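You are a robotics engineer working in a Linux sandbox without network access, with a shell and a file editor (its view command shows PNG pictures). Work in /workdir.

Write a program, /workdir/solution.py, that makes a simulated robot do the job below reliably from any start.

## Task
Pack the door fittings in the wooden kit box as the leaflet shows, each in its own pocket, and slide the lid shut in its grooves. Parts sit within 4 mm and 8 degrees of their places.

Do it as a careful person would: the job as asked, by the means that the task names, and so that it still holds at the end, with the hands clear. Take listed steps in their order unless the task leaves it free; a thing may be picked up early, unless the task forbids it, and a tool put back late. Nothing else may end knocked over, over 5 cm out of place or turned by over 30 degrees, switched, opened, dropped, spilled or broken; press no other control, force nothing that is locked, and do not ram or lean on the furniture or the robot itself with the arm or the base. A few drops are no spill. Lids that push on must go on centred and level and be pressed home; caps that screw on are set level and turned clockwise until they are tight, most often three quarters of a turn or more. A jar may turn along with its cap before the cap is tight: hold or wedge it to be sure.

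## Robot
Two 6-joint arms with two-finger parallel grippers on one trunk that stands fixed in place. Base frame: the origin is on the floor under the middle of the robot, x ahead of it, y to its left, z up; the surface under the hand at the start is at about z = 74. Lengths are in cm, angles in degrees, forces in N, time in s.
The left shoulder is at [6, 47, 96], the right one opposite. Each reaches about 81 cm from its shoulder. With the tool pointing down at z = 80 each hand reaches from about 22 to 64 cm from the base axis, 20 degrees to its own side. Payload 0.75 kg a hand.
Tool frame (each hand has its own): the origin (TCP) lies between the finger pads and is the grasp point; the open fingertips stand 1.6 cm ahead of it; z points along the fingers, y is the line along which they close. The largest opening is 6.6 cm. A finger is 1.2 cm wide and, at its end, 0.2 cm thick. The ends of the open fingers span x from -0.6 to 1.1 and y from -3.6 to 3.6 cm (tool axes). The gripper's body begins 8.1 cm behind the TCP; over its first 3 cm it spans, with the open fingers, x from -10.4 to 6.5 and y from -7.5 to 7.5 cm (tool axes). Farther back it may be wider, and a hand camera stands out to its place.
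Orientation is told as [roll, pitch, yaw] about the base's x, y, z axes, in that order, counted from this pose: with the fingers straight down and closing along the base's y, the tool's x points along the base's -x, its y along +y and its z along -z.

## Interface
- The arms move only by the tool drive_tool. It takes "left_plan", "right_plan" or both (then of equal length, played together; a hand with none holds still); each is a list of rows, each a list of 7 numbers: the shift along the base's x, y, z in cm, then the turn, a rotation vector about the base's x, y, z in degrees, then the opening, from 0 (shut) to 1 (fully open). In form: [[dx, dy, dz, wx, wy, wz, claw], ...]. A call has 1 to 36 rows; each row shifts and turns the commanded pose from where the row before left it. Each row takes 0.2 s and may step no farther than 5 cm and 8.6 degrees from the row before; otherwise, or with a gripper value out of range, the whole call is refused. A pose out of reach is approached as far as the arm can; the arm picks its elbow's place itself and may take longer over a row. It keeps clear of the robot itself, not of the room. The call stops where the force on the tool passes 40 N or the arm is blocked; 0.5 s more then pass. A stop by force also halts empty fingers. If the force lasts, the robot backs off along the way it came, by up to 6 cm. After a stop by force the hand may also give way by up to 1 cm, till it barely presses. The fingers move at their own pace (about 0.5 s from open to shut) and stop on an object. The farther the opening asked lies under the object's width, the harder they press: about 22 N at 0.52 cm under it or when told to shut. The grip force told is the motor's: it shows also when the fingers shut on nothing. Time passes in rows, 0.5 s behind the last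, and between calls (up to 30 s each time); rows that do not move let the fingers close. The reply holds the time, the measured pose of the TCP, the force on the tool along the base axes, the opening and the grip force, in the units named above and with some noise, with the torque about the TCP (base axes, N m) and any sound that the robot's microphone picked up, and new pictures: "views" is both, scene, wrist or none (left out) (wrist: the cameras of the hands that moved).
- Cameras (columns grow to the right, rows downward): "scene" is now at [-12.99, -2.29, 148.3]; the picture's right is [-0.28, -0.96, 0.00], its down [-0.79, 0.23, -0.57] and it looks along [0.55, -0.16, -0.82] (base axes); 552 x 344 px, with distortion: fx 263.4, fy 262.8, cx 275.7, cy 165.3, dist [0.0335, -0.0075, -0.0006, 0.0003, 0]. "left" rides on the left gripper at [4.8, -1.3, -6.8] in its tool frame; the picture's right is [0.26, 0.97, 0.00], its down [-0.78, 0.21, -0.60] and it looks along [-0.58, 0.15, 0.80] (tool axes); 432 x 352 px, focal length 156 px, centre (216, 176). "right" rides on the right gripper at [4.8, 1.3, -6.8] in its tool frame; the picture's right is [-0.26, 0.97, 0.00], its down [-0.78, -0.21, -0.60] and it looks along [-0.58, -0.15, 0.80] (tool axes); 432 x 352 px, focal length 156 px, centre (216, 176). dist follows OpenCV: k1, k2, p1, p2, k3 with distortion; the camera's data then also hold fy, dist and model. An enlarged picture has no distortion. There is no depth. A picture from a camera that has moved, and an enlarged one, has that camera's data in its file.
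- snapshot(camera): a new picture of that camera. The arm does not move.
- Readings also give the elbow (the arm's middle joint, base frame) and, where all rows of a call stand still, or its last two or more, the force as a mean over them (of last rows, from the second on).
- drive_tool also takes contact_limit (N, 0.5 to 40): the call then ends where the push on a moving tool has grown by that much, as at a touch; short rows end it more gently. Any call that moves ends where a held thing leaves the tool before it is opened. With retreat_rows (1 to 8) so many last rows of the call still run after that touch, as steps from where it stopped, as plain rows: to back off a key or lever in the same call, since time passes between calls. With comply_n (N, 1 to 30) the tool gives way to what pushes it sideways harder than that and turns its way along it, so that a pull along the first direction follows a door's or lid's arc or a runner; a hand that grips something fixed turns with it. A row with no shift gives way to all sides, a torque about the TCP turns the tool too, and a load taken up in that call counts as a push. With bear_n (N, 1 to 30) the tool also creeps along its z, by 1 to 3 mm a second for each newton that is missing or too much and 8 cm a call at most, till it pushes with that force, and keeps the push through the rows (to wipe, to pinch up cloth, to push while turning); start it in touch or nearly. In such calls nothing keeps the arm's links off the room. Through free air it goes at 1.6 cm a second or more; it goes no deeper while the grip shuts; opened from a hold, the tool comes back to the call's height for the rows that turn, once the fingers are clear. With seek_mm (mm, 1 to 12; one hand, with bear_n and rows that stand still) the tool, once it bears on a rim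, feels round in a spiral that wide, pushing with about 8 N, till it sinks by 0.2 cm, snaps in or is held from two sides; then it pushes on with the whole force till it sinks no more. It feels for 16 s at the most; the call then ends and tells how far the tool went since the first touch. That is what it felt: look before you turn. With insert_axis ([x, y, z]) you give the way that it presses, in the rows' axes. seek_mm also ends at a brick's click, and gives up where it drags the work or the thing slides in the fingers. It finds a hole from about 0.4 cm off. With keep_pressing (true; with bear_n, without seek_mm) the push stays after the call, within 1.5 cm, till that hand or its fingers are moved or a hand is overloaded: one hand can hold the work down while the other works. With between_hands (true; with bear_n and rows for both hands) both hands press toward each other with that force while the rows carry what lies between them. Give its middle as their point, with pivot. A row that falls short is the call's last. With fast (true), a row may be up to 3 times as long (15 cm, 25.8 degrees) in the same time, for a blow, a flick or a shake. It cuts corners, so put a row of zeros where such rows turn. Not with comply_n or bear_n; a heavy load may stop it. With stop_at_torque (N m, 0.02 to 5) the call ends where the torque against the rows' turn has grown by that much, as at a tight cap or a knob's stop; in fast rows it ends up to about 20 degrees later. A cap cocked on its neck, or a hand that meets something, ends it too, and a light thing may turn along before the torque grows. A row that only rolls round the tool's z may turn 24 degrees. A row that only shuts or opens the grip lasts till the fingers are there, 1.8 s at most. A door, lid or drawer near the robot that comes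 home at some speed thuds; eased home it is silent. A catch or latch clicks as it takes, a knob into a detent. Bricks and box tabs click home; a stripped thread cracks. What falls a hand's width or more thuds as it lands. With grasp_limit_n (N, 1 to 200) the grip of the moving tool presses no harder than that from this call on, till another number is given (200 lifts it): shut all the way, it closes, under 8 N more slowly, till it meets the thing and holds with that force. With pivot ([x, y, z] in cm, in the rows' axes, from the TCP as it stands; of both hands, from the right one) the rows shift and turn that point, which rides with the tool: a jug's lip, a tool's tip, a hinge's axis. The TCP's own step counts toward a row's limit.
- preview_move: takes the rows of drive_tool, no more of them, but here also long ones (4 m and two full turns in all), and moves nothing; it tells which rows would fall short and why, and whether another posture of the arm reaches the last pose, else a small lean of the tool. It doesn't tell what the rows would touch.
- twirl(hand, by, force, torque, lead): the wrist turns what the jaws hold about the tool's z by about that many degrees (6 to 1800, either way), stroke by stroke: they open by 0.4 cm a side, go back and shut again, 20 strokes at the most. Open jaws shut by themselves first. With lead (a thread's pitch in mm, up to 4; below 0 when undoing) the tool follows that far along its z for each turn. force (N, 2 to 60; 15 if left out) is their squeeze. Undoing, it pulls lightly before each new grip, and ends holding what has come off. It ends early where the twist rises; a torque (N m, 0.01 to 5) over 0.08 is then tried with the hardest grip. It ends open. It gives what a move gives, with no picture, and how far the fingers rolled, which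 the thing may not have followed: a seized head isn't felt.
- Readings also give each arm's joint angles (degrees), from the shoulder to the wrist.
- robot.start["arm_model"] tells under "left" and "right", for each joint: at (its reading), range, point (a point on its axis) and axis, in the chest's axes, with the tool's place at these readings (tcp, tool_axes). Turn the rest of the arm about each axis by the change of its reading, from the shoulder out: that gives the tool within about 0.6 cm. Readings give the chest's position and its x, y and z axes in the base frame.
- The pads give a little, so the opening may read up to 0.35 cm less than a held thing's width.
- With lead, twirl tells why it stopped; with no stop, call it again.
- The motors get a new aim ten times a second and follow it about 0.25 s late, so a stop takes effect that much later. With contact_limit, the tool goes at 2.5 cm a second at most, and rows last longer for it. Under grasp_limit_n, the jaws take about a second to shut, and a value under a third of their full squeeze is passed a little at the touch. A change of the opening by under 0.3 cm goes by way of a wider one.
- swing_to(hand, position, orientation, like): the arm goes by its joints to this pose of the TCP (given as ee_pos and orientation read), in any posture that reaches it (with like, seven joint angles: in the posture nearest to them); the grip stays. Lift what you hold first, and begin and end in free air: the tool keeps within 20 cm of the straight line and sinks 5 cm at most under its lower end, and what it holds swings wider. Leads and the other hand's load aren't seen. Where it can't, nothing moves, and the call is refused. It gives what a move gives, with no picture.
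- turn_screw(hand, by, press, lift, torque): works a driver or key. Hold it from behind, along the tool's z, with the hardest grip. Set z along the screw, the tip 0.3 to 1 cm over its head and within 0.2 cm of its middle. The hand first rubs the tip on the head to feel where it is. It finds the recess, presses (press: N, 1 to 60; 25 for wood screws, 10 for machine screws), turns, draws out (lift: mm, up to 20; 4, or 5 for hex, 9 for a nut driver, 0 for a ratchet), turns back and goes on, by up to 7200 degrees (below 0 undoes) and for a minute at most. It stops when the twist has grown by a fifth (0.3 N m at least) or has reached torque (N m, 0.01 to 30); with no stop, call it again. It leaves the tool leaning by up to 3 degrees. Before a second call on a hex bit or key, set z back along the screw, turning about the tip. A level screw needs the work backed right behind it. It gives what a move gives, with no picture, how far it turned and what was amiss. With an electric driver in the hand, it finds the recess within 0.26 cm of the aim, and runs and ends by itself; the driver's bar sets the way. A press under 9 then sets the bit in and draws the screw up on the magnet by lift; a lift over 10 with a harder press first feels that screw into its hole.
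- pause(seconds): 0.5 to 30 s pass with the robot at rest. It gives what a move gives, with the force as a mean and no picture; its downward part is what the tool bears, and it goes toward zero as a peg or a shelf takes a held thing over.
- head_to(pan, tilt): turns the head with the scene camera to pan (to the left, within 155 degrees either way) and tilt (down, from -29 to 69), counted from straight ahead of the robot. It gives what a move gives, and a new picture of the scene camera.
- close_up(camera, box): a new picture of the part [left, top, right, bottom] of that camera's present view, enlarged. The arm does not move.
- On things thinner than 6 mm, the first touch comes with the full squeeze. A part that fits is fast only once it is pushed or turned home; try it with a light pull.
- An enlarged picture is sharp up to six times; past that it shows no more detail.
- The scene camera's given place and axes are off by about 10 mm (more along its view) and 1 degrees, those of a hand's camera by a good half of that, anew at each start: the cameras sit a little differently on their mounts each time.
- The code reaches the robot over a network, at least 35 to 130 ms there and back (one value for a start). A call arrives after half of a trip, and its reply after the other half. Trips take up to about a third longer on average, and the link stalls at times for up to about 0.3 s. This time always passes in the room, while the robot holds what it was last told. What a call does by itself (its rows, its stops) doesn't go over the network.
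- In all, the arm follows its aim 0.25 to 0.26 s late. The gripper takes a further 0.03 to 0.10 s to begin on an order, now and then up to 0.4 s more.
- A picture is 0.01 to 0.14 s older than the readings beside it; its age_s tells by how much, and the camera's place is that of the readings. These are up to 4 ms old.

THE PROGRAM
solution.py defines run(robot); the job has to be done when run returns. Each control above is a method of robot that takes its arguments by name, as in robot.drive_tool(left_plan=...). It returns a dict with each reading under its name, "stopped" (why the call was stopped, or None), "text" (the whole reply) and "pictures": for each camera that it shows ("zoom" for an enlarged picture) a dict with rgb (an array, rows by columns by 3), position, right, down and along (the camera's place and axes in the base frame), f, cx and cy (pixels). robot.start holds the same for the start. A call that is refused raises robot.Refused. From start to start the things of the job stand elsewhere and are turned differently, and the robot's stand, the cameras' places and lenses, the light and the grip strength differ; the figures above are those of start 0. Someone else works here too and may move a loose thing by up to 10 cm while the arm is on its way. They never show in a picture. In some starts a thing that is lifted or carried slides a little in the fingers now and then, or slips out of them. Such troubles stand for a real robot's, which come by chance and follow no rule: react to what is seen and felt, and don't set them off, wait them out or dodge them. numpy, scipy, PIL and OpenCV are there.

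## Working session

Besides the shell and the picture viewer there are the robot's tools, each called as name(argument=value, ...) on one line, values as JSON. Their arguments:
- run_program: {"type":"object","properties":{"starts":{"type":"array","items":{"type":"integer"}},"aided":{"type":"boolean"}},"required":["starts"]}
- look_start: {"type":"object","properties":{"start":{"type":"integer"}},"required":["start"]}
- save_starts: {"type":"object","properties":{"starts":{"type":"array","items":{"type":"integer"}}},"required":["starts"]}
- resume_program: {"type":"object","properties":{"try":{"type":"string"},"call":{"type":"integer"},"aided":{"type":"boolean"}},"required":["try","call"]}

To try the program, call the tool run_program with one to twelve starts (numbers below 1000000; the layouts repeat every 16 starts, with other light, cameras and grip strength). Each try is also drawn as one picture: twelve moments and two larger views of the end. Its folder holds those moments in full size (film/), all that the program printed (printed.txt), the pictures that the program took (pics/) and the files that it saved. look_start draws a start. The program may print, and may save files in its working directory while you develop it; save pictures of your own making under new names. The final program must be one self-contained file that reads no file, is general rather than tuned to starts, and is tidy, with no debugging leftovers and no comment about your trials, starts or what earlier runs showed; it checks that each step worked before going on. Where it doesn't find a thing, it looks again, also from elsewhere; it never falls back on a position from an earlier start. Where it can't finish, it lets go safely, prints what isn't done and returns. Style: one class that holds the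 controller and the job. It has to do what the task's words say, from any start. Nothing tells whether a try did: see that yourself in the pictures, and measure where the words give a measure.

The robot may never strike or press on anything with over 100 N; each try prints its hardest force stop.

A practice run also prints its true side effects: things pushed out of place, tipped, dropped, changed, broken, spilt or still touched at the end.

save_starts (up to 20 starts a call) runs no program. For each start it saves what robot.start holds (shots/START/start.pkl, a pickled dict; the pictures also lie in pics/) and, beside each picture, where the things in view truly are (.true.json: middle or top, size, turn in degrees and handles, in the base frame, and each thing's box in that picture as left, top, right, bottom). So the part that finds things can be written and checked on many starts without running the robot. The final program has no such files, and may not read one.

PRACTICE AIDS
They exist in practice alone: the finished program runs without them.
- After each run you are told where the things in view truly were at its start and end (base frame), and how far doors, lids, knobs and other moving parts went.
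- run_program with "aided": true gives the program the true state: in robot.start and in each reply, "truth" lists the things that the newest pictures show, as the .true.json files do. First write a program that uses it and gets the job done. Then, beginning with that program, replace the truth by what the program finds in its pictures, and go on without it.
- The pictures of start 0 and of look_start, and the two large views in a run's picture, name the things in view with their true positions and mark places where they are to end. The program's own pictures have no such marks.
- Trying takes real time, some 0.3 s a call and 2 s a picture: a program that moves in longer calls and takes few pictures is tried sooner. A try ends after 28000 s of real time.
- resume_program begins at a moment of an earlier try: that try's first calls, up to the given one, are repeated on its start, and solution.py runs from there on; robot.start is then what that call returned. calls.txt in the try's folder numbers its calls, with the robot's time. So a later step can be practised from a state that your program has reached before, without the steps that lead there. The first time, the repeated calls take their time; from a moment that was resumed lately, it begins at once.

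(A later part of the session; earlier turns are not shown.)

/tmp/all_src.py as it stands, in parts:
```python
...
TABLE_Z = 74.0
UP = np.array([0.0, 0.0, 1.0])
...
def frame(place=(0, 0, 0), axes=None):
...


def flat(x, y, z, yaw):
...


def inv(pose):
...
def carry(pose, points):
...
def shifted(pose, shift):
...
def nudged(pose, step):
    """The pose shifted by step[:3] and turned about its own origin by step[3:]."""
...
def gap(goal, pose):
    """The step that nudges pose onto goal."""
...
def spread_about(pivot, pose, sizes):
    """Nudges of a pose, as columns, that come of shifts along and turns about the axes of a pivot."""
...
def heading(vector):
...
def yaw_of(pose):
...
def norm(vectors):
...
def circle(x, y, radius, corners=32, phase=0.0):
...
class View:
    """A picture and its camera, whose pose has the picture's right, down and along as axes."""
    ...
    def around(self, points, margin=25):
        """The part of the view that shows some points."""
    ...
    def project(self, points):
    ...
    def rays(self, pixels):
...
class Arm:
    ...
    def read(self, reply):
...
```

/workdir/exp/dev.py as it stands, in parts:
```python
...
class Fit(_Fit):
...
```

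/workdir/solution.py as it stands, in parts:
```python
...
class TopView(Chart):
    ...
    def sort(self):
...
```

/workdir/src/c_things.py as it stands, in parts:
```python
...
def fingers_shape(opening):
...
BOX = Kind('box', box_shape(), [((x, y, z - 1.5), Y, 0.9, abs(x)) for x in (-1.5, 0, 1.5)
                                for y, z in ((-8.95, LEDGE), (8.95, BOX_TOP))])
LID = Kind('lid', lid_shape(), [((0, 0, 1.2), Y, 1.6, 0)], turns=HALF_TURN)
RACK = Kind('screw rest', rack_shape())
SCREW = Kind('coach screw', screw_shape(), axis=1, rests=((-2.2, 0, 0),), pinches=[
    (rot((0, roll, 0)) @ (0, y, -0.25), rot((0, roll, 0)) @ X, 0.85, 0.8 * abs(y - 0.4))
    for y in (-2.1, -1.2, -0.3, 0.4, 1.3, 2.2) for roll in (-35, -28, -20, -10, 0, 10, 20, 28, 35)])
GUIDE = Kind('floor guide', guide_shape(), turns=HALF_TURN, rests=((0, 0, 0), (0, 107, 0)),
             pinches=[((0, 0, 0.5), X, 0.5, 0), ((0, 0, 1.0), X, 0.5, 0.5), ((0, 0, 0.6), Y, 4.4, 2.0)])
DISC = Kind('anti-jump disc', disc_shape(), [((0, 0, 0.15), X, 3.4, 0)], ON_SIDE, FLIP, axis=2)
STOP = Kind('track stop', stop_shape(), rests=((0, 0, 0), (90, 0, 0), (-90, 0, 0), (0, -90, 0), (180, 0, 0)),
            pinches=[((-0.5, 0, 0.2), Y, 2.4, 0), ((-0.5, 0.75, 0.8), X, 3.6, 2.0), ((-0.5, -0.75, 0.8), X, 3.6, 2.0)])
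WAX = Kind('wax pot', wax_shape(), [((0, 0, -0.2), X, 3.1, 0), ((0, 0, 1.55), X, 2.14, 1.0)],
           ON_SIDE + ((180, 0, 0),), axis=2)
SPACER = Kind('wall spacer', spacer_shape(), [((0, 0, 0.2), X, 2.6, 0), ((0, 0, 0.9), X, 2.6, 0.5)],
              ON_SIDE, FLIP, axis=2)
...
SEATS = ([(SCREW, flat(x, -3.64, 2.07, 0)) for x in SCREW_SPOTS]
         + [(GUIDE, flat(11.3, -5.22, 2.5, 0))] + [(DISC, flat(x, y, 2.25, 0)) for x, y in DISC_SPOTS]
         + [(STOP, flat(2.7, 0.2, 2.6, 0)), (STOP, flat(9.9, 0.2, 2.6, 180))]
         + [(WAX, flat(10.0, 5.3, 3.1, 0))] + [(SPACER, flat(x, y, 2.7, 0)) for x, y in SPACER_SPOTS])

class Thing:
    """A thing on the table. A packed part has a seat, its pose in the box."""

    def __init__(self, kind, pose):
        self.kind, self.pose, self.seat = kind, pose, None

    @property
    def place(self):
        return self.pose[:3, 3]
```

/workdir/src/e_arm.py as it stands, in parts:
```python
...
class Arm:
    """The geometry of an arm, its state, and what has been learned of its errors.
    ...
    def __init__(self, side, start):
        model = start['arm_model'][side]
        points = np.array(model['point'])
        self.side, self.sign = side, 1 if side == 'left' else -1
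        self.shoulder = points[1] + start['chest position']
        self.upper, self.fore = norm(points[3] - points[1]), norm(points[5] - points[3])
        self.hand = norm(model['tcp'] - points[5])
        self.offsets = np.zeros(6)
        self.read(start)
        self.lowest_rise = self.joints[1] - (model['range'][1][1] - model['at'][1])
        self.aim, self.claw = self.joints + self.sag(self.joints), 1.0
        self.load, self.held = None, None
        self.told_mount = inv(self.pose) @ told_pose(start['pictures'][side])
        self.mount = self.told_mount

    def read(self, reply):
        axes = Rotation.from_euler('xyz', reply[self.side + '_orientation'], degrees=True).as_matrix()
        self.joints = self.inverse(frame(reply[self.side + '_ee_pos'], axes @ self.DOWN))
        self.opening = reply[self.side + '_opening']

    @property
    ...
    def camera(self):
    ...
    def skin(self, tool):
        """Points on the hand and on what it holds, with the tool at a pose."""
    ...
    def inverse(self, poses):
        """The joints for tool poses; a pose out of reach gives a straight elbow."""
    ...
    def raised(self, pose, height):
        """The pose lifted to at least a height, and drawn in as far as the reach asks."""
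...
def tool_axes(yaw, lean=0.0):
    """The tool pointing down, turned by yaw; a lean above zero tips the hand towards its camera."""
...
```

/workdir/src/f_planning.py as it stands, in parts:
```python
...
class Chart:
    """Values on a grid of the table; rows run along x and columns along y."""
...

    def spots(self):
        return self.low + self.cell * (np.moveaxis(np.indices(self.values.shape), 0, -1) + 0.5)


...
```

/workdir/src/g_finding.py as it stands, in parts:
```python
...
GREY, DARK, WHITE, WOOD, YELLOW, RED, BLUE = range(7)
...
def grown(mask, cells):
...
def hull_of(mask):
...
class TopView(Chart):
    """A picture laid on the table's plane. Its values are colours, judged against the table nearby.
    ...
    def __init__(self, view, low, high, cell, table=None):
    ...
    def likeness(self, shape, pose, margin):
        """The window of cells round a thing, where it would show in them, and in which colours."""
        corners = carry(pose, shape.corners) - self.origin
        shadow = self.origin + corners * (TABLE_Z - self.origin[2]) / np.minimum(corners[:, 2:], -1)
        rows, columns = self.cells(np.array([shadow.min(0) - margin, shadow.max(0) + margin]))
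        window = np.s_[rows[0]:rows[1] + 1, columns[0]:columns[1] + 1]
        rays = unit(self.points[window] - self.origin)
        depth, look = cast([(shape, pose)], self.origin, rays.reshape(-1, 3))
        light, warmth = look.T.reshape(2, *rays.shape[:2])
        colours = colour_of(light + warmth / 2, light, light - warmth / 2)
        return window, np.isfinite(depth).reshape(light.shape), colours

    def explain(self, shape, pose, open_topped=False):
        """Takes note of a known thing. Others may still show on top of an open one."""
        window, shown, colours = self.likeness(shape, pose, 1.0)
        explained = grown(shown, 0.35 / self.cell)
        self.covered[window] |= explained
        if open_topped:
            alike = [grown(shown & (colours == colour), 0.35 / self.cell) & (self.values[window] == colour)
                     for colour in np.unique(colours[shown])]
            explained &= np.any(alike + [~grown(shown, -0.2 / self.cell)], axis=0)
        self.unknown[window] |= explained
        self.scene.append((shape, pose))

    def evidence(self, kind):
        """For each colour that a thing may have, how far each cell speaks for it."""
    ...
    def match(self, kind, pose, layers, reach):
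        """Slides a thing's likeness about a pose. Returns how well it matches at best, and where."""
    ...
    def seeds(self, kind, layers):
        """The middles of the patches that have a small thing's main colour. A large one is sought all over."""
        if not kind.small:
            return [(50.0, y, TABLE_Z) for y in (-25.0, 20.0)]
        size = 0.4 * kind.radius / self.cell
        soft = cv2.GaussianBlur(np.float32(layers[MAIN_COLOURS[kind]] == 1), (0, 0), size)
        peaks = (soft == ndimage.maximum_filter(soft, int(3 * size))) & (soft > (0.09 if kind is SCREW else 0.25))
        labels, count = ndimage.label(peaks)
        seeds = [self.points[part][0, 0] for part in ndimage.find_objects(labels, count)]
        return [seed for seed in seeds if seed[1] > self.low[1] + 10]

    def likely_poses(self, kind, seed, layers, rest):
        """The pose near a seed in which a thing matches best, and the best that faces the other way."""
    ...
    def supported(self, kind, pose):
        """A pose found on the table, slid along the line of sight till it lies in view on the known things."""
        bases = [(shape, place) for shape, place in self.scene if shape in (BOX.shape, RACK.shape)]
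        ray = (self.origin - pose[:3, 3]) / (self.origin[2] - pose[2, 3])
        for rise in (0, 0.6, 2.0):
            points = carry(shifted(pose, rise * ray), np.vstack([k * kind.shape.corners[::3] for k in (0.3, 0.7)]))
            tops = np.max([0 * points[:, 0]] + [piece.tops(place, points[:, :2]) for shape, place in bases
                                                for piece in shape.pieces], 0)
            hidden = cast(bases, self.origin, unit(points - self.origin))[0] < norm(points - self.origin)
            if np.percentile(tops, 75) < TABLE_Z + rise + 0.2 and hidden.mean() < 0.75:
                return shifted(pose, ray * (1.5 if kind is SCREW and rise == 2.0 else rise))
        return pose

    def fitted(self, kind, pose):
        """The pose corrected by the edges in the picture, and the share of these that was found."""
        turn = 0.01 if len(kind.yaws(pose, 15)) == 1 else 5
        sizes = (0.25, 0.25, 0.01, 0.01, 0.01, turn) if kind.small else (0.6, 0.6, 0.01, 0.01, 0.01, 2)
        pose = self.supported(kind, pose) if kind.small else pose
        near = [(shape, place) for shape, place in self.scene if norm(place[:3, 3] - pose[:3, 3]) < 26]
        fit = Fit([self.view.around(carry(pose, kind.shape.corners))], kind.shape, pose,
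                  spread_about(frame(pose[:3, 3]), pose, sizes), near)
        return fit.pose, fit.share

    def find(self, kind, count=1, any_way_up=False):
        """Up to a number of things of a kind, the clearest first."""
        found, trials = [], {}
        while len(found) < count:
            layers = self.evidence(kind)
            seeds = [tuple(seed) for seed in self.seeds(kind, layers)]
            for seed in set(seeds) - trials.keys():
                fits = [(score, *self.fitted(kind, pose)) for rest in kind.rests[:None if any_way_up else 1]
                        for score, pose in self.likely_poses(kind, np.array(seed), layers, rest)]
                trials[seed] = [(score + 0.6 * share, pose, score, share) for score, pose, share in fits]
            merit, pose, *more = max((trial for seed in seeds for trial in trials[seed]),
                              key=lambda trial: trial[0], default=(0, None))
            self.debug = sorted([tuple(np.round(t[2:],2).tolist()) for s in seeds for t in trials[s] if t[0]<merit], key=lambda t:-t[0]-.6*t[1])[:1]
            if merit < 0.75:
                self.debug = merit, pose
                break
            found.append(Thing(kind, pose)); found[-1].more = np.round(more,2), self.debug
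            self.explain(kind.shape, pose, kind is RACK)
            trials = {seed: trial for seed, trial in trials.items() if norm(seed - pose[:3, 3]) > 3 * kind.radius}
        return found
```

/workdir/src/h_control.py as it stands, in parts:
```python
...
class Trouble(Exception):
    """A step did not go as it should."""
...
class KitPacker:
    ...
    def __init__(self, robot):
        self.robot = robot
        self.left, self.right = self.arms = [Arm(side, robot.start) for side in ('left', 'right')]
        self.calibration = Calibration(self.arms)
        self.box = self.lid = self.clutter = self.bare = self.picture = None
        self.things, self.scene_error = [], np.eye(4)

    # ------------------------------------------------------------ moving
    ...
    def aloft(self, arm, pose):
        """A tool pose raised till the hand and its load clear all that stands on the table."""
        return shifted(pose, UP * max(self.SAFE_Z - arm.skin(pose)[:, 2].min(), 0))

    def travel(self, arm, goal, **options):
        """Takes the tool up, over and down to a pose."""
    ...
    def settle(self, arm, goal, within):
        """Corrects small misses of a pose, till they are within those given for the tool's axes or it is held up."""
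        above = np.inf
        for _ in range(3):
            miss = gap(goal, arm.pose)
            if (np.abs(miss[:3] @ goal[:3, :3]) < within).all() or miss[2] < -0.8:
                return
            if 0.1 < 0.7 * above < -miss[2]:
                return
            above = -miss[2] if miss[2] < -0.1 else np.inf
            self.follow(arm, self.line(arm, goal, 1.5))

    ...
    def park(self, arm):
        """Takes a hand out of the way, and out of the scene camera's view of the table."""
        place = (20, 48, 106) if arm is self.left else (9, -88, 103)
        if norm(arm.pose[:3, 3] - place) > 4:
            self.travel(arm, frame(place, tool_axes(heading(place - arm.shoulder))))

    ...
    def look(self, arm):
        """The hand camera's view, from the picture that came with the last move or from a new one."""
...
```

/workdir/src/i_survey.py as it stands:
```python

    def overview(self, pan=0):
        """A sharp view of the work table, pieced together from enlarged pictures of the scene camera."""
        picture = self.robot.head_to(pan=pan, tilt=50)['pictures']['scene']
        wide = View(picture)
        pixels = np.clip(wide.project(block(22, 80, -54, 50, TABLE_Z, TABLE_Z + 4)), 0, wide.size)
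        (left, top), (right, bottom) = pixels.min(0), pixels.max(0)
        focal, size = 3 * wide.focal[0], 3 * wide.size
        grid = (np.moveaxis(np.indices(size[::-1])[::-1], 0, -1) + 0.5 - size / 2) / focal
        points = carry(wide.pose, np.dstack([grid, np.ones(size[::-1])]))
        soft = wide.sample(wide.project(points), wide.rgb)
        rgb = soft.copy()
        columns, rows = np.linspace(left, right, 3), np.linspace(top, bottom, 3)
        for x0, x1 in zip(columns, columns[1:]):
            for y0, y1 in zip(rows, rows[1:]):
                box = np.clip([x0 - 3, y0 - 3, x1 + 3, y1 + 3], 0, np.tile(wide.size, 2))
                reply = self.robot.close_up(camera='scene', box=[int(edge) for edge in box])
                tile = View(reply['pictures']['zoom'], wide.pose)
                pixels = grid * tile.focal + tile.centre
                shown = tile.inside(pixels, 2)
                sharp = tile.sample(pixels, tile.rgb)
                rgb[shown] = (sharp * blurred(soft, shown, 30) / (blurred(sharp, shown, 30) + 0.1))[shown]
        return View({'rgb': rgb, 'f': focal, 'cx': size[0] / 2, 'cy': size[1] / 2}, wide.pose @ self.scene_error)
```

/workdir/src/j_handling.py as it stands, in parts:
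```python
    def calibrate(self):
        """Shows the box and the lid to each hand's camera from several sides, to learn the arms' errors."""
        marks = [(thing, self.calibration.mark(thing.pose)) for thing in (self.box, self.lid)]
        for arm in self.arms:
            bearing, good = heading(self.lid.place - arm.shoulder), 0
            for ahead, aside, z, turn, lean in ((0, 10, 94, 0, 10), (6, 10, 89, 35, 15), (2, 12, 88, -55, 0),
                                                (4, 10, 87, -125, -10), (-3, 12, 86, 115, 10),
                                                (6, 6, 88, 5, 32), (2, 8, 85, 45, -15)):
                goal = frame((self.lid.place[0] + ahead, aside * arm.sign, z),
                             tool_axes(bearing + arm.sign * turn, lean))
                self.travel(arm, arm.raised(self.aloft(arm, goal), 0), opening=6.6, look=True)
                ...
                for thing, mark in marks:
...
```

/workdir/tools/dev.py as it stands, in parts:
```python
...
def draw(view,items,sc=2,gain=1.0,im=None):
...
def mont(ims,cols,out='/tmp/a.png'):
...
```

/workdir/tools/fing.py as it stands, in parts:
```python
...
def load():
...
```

View /tmp/a.png

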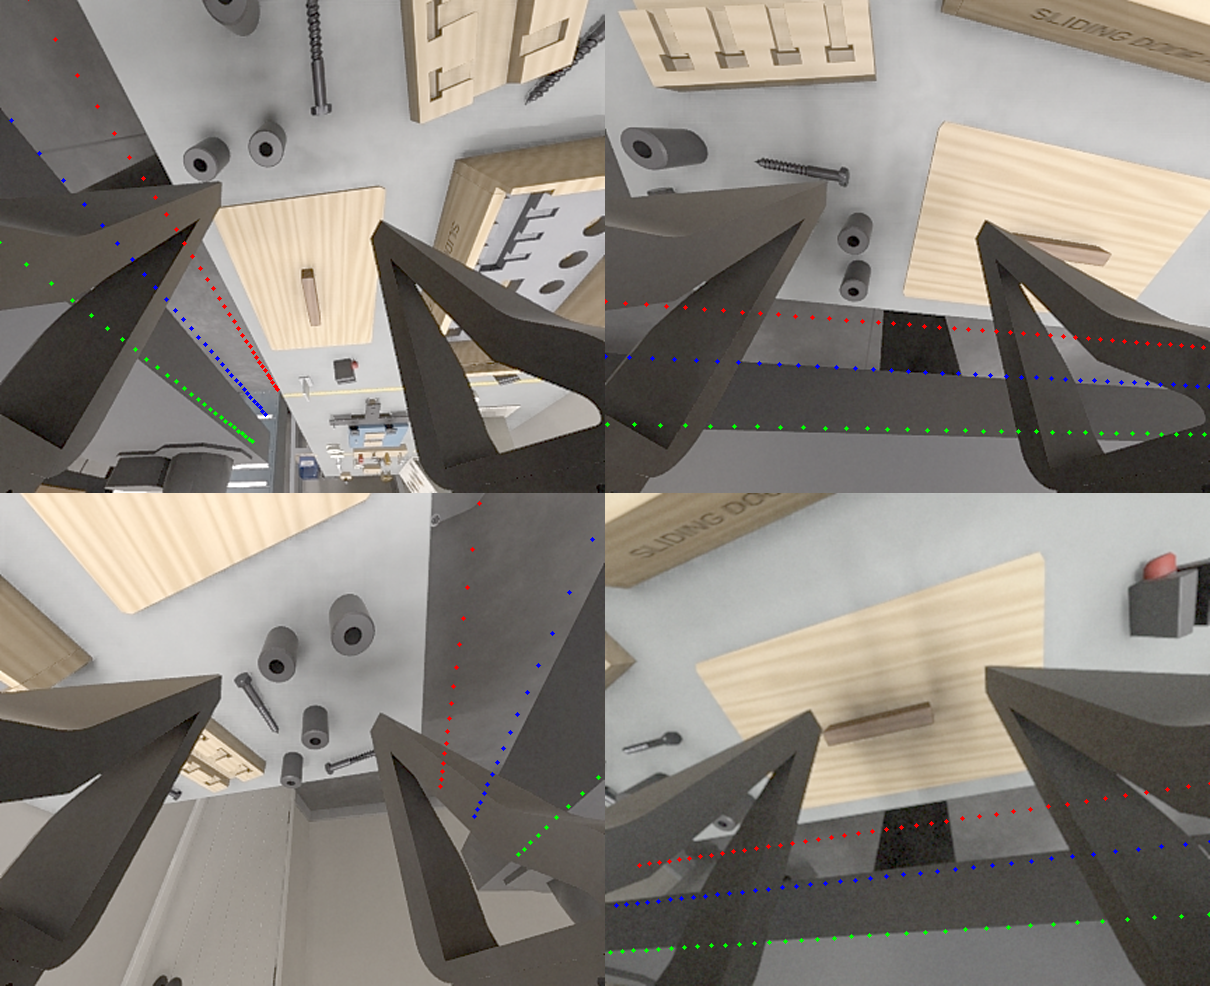

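```bash
cd /workdir
cat > /tmp/t.py <<'EOF'
exec(open('/workdir/tools/tv.py').read().split("if __name__")[0])
ims=[]
for n in (0,9):
    p=pickle.load(open(f'/workdir/runs/013_start{n}/dbg/side.pkl','rb')); v=View(p)
    im=draw(v,[],3,2.2)
    for y in range(-90,-20,5):
        q=v.project(np.array([16.3,y,83.3]))*3; cv2.circle(im,(int(q[0]),int(q[1])),3,(0,255,0) if y%10 else (0,0,255),-1)
    for x in range(-30,20,5):
        q=v.project(np.array([x,-60,83.3]))*3; cv2.circle(im,(int(q[0]),int(q[1])),3,(255,0,0),-1)
    ims.append(im[300:1000,800:1600])
mont(ims,2)
EOF
python3 /tmp/t.py
```

```text
(no output)
```

View /tmp/a.png

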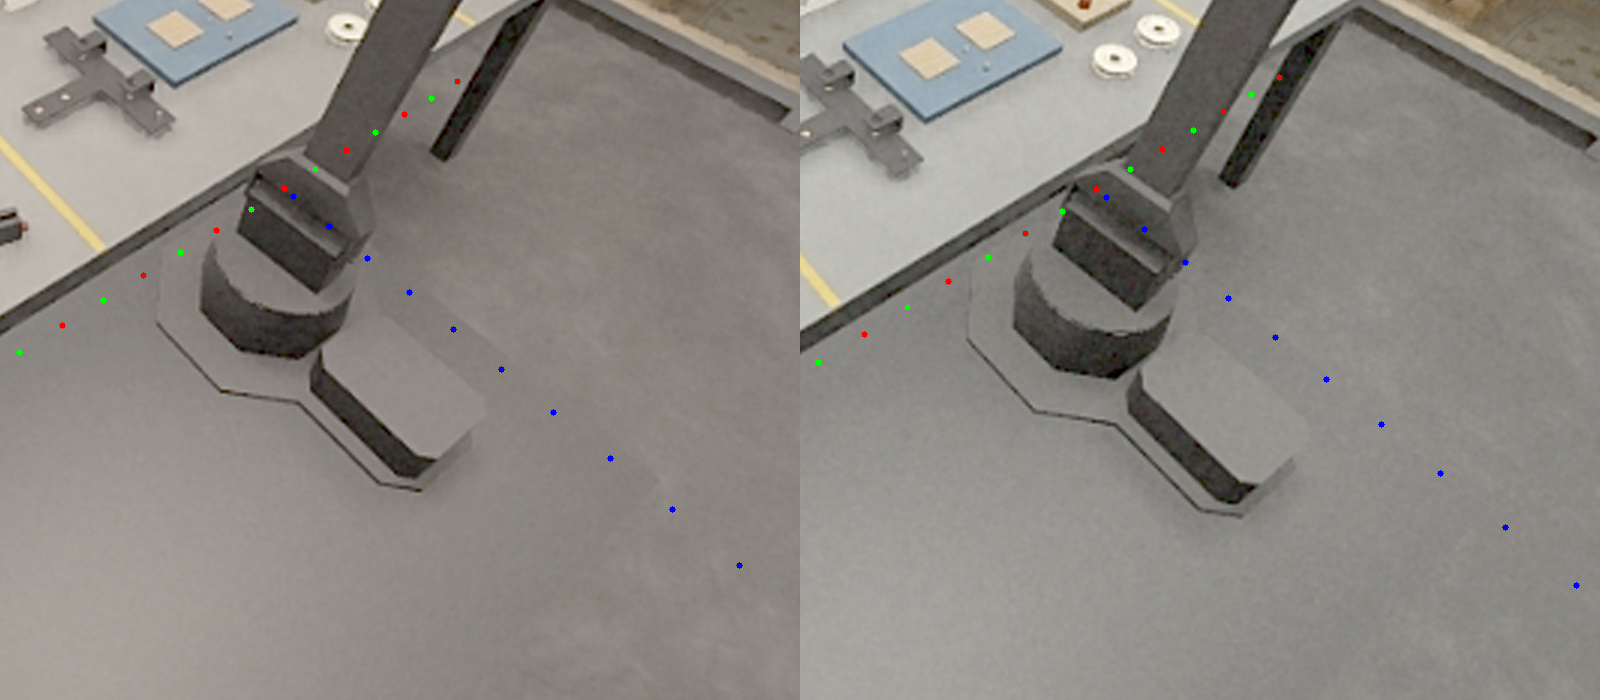

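```bash
cd /workdir; python3 - <<'EOF'
p='/workdir/src/g_finding.py'; s=open(p).read()
s=s.replace("return [(50.0, y, TABLE_Z) for y in (-25.0, 20.0)]","return [(x, y, TABLE_Z) for x, y in ((50, -25), (50, 20), (35, -72))[:3 if kind is LID else 2]]")
s=s.replace("light, warmth = look.T.reshape(2, *rays.shape[:2])","light, warmth = np.nan_to_num(look).T.reshape(2, *rays.shape[:2])")
s=s.replace('''    def explain(self, shape, pose, open_topped=False):
        """Takes note of a known thing. Others may still show on top of an open one."""
        window, shown, colours = self.likeness(shape, pose, 1.0)
''','''    def explain(self, shape, pose, open_topped=False, margin=1.0):
        """Takes note of a known thing. Others may still show on top of an open one."""
        window, shown, colours = self.likeness(shape, pose, margin)
''')
s=s.replace("        pose = self.supported(kind, pose) if kind.small else pose\n","")
s=s.replace("        bases = [(shape, place) for shape, place in self.scene if shape in (BOX.shape, RACK.shape)]\n","        bases = [(shape, place) for shape, place in self.scene if kind.small and shape in (BOX.shape, RACK.shape)]\n")
a=s.index("    def find(self")
s=s[:a]+'''    def hides(self, thing):
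        window, shown, _ = self.likeness(thing.kind.shape, thing.pose, 0.2)
        return shown.sum() < 10 or self.unknown[window][shown].mean() > (0.45 if thing.kind.small else 0.8)

    def confirms(self, thing):
        """Whether a thing still lies where it was."""
        score, pose = self.match(thing.kind, thing.pose, self.evidence(thing.kind), 0.7)
        pose, share = self.fitted(thing.kind, pose)
        step = gap(pose, thing.pose)
        return score + 0.6 * share > 0.75 and share > 0.4 and norm(step[:2]) < 0.8 and abs(step[5]) < 8

    def find(self, kind, count=1, any_way_up=False):
        """Up to a number of things of a kind, the clearest first."""
        found, trials = [], {}
        while len(found) < count:
            layers = self.evidence(kind)
            seeds = [tuple(seed) for seed in self.seeds(kind, layers)]
            for seed in set(seeds) - trials.keys():
                fits = [(score - 0.05 * (rest is not kind.rests[0]), *self.fitted(kind, self.supported(kind, pose)))
                        for rest in kind.rests[:None if any_way_up else 1]
                        for score, pose in self.likely_poses(kind, np.array(seed), layers, rest)]
                trials[seed] = [(score + 0.6 * share, pose) for score, pose, share in fits if share > 0.35]
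            merit, pose = max((trial for seed in seeds for trial in trials[seed]),
                              key=lambda trial: trial[0], default=(0, None))
            if merit < 0.8:
                break
            found.append(Thing(kind, pose))
            self.explain(kind.shape, pose, kind is RACK)
            trials = {seed: trial for seed, trial in trials.items() if norm(seed - pose[:3, 3]) > 3 * kind.radius}
        return found

    def heights(self):
        """A guess at the heights of what has not been explained: low things, and leaflets at the back."""
        odd = self.table & ~grown(self.covered, 0.6 / self.cell)
        low = grown(grown(odd & ((self.values != GREY) & ~self.line | ~self.shown), -1), 1)
        labels = ndimage.label(grown(grown(low & self.shown | self.cards, 2.5 / self.cell), -2.5 / self.cell))[0]
        tall = np.any([self.cards] + [hull_of(labels == label) for label in set(labels[-1]) - {0}], axis=0)
        tall &= self.points[..., 0] > 62
        return np.select([tall & odd | tall & (self.points[..., 0] > 76), low], [25, 4], 0) + TABLE_Z
'''
open(p,'w').write(s)

p='/workdir/src/c_things.py'; s=open(p).read()
s=s.replace('''

class Thing:''','''LARGE, SMALL = (LID, BOX, RACK), (WAX, DISC, STOP, SPACER, SCREW, GUIDE)


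class Thing:''')
s=s.replace('''    def __init__(self, kind, pose):
        self.kind, self.pose, self.seat = kind, pose, None

    @property
    def place(self):
        return self.pose[:3, 3]
''','''    def __init__(self, kind, pose):
        self.kind, self.pose, self.seat = kind, pose, None

    @property
    def place(self):
        return self.pose[:3, 3]

    @property
    def corners(self):
        return carry(self.pose, self.kind.shape.corners)
''')
open(p,'w').write(s)

p='/workdir/src/e_arm.py'; s=open(p).read()
s=s.replace("        self.opening = reply[self.side + '_opening']\n","        self.opening, self.force = reply[self.side + '_opening'], np.array(reply[self.side + '_wrist_force'])\n")
s=s.replace("        self.load, self.held = None, None\n","        self.load, self.held, self.width = None, None, None\n")
open(p,'w').write(s)

p='/workdir/src/h_control.py'; s=open(p).read()
s=s.replace('''        self.box = self.lid = self.clutter = self.bare = self.picture = None
        self.things, self.scene_error = [], np.eye(4)
''','''        self.whole = self.table = self.clutter = self.picture = None
        self.things, self.scene_error = [], np.eye(4)

    def only(self, kind):
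        for thing in self.things:
            if thing.kind is kind:
                return thing
        raise Trouble(f'the {kind.name} is not to be seen')

    @property
    def box(self):
        return self.only(BOX)

    @property
    def lid(self):
        return self.only(LID)
''')
s=s.replace('''        return shifted(pose, UP * max(self.SAFE_Z - arm.skin(pose)[:, 2].min(), 0))''','''        height = self.SAFE_Z + (2 if arm.load is not None and not arm.load.kind.small else 0)
        return shifted(pose, UP * max(height - arm.skin(pose)[:, 2].min(), 0))''')
s=s.replace("            if 0.1 < 0.7 * above < -miss[2]:\n","            if 0.1 < 0.7 * above < -miss[2] or (miss[2] < 0 and arm.force[2] > 13):\n")
s=s.replace("(9, -88, 103)","(-4, -86, 103)")
open(p,'w').write(s)

p='/workdir/src/i_survey.py'; s=open(p).read()
s=s.replace("def overview(self, pan=0):","def overview(self):").replace("        picture = self.robot.head_to(pan=pan, tilt=50)['pictures']['scene']\n        wide = View(picture)\n","        for arm in self.arms:\n            self.park(arm)\n        wide = View(self.robot.head_to(pan=-14, tilt=50)['pictures']['scene'])\n")
s+='''
    def align(self, view, things):
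        """Learns how the scene camera truly sits, from things whose poses the hand cameras have measured."""
        fits = [Fit([view.around(thing.corners, 60)], thing.kind.shape, seen,
                    spread_about(view.pose, seen, (1, 1, 1.5, 1, 1, 1))) for thing, seen in things]
        floor = np.diag(np.repeat([0.05, 0.1], 3) ** 2)
        weights = [np.linalg.inv(np.linalg.cholesky(4 * np.linalg.inv(fit.information + np.eye(6)) + floor))
                   for fit in fits]

        def misses(error):
            change = view.pose @ inv(nudged(view.pose, error))
            return np.concatenate([error / 1.5] + [weight @ gap(change @ thing.pose, fit.pose)
                                                   for (thing, _), fit, weight in zip(things, fits, weights)])

        error = least_squares(misses, np.zeros(6), loss='soft_l1').x
        self.scene_error = inv(view.pose) @ nudged(view.pose, error)

    def lacking(self, kind):
        wanted = sum(other is kind for other, _ in SEATS) if kind.small else 1
        return wanted - sum(thing.kind is kind for thing in self.things)

    def take_stock(self, top, kinds, any_way_up=False):
        """Checks the known things of some kinds against a view, and looks for those that are lacking."""
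        for thing in sorted(self.things, key=lambda thing: (thing.kind.small, thing.seat is None)):
            if thing.kind in kinds and thing.seat is None and not top.hides(thing) and not top.confirms(thing):
                self.things.remove(thing)
            elif thing.kind.small <= kinds[0].small:
                top.explain(thing.kind.shape, thing.pose, thing.kind is RACK or any_way_up and thing.kind is BOX)
        for kind in kinds:
            self.things += top.find(kind, self.lacking(kind), any_way_up)
        self.move_box(self.box.pose)

    def move_box(self, pose):
        """Takes note of where the box stands. The parts in it go along with it."""
        self.box.pose = flat(*pose[:2, 3], TABLE_Z, yaw_of(pose))
        for thing in self.things:
            if thing.seat is not None:
                thing.pose = self.box.pose @ thing.seat

    def chart(self):
        """Maps what stands in the hands' way besides the known things."""
        for thing in self.things:
            self.whole.explain(thing.kind.shape, thing.pose)
        self.table, self.clutter = self.whole.with_values(self.whole.table), self.whole.with_values(self.whole.heights())
        spots = self.clutter.spots()
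        for arm in self.arms:
            x, y, z = arm.shoulder
            self.clutter.values[(spots[..., 0] < x + 11) & (np.abs(spots[..., 1]) < abs(y) + 14.5)] = z - 12.5

    def survey(self, any_way_up=False):
        """Takes stock of the whole table with the scene camera."""
        view = self.overview()
        self.whole = TopView(view, (8, -125), (90, 58), 0.25)
        self.take_stock(self.whole, LARGE)
        top = TopView(view, (18, -68), (84, 52), 0.15, self.whole.with_values(self.whole.table))
        self.take_stock(top, SMALL, any_way_up)
        self.chart()

    def search(self, kind, near=()):
        """Looks down from the hands' cameras, at one place after another, till no part of a kind is lacking."""
        places = [(47, 36), (40, -6), (56, 20), (56, -32), (36, -42), (33, 22), (58, -4)]
        places.sort(key=lambda place: (place[1] > 10) != (kind in (SCREW, SPACER)))
        for place in [*near, *places]:
            if not self.lacking(kind):
                break
            arm = self.left if place[1] > 0 else self.right
            self.park(self.other(arm))
            axes = tool_axes(heading(np.array(place[:2]) - arm.shoulder[:2]) + 180 * 0, 25)
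            self.travel(arm, arm.raised(frame((*place[:2], 90), axes), 0), opening=6.6, look=True)
            middle = np.array(place[:2])
            top = TopView(self.look(arm), middle - (20, 30), middle + 20, 0.15, self.table)
            top.explain(fingers_shape(arm.opening), arm.pose, margin=60)
            self.take_stock(top, (kind,), True)
        self.chart()
'''
open(p,'w').write(s)
p='/workdir/src/f_planning.py'; s=open(p).read()
s=s.replace('''    def spots(self):''','''    def with_values(self, values):
        chart = Chart(self.low, self.low, self.cell, 0)
        chart.values = values
        return chart

    def spots(self):''')
open(p,'w').write(s)
EOF
python3 - <<'EOF'
exec(open('/workdir/tools/dev.py').read())
s=pickle.load(open('/workdir/shots/0/start.pkl','rb')); a=Arm('left',s)
for lean in (0,25,-25):
    T=frame((40,47,90),tool_axes(0,lean)); c=T@a.mount; print(lean,T[:3,2],c[:3,3],c[:3,2],a.inverse(T))
EOF
```

```text
0 [ 0.  0. -1.] [35.34 45.71 96.8 ] [ 0.58  0.15 -0.8 ] [  0.    74.24 105.3    0.    58.94   0.  ]
25 [ 0.42  0.   -0.91] [32.91 45.71 94.2 ] [ 0.86  0.15 -0.48] [  0.    86.43 124.36   0.    27.07   0.  ]
-25 [-0.42  0.   -0.91] [38.66 45.71 98.13] [ 0.18  0.15 -0.97] [ 0.   58.62 86.49  0.   87.13  0.  ]
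```

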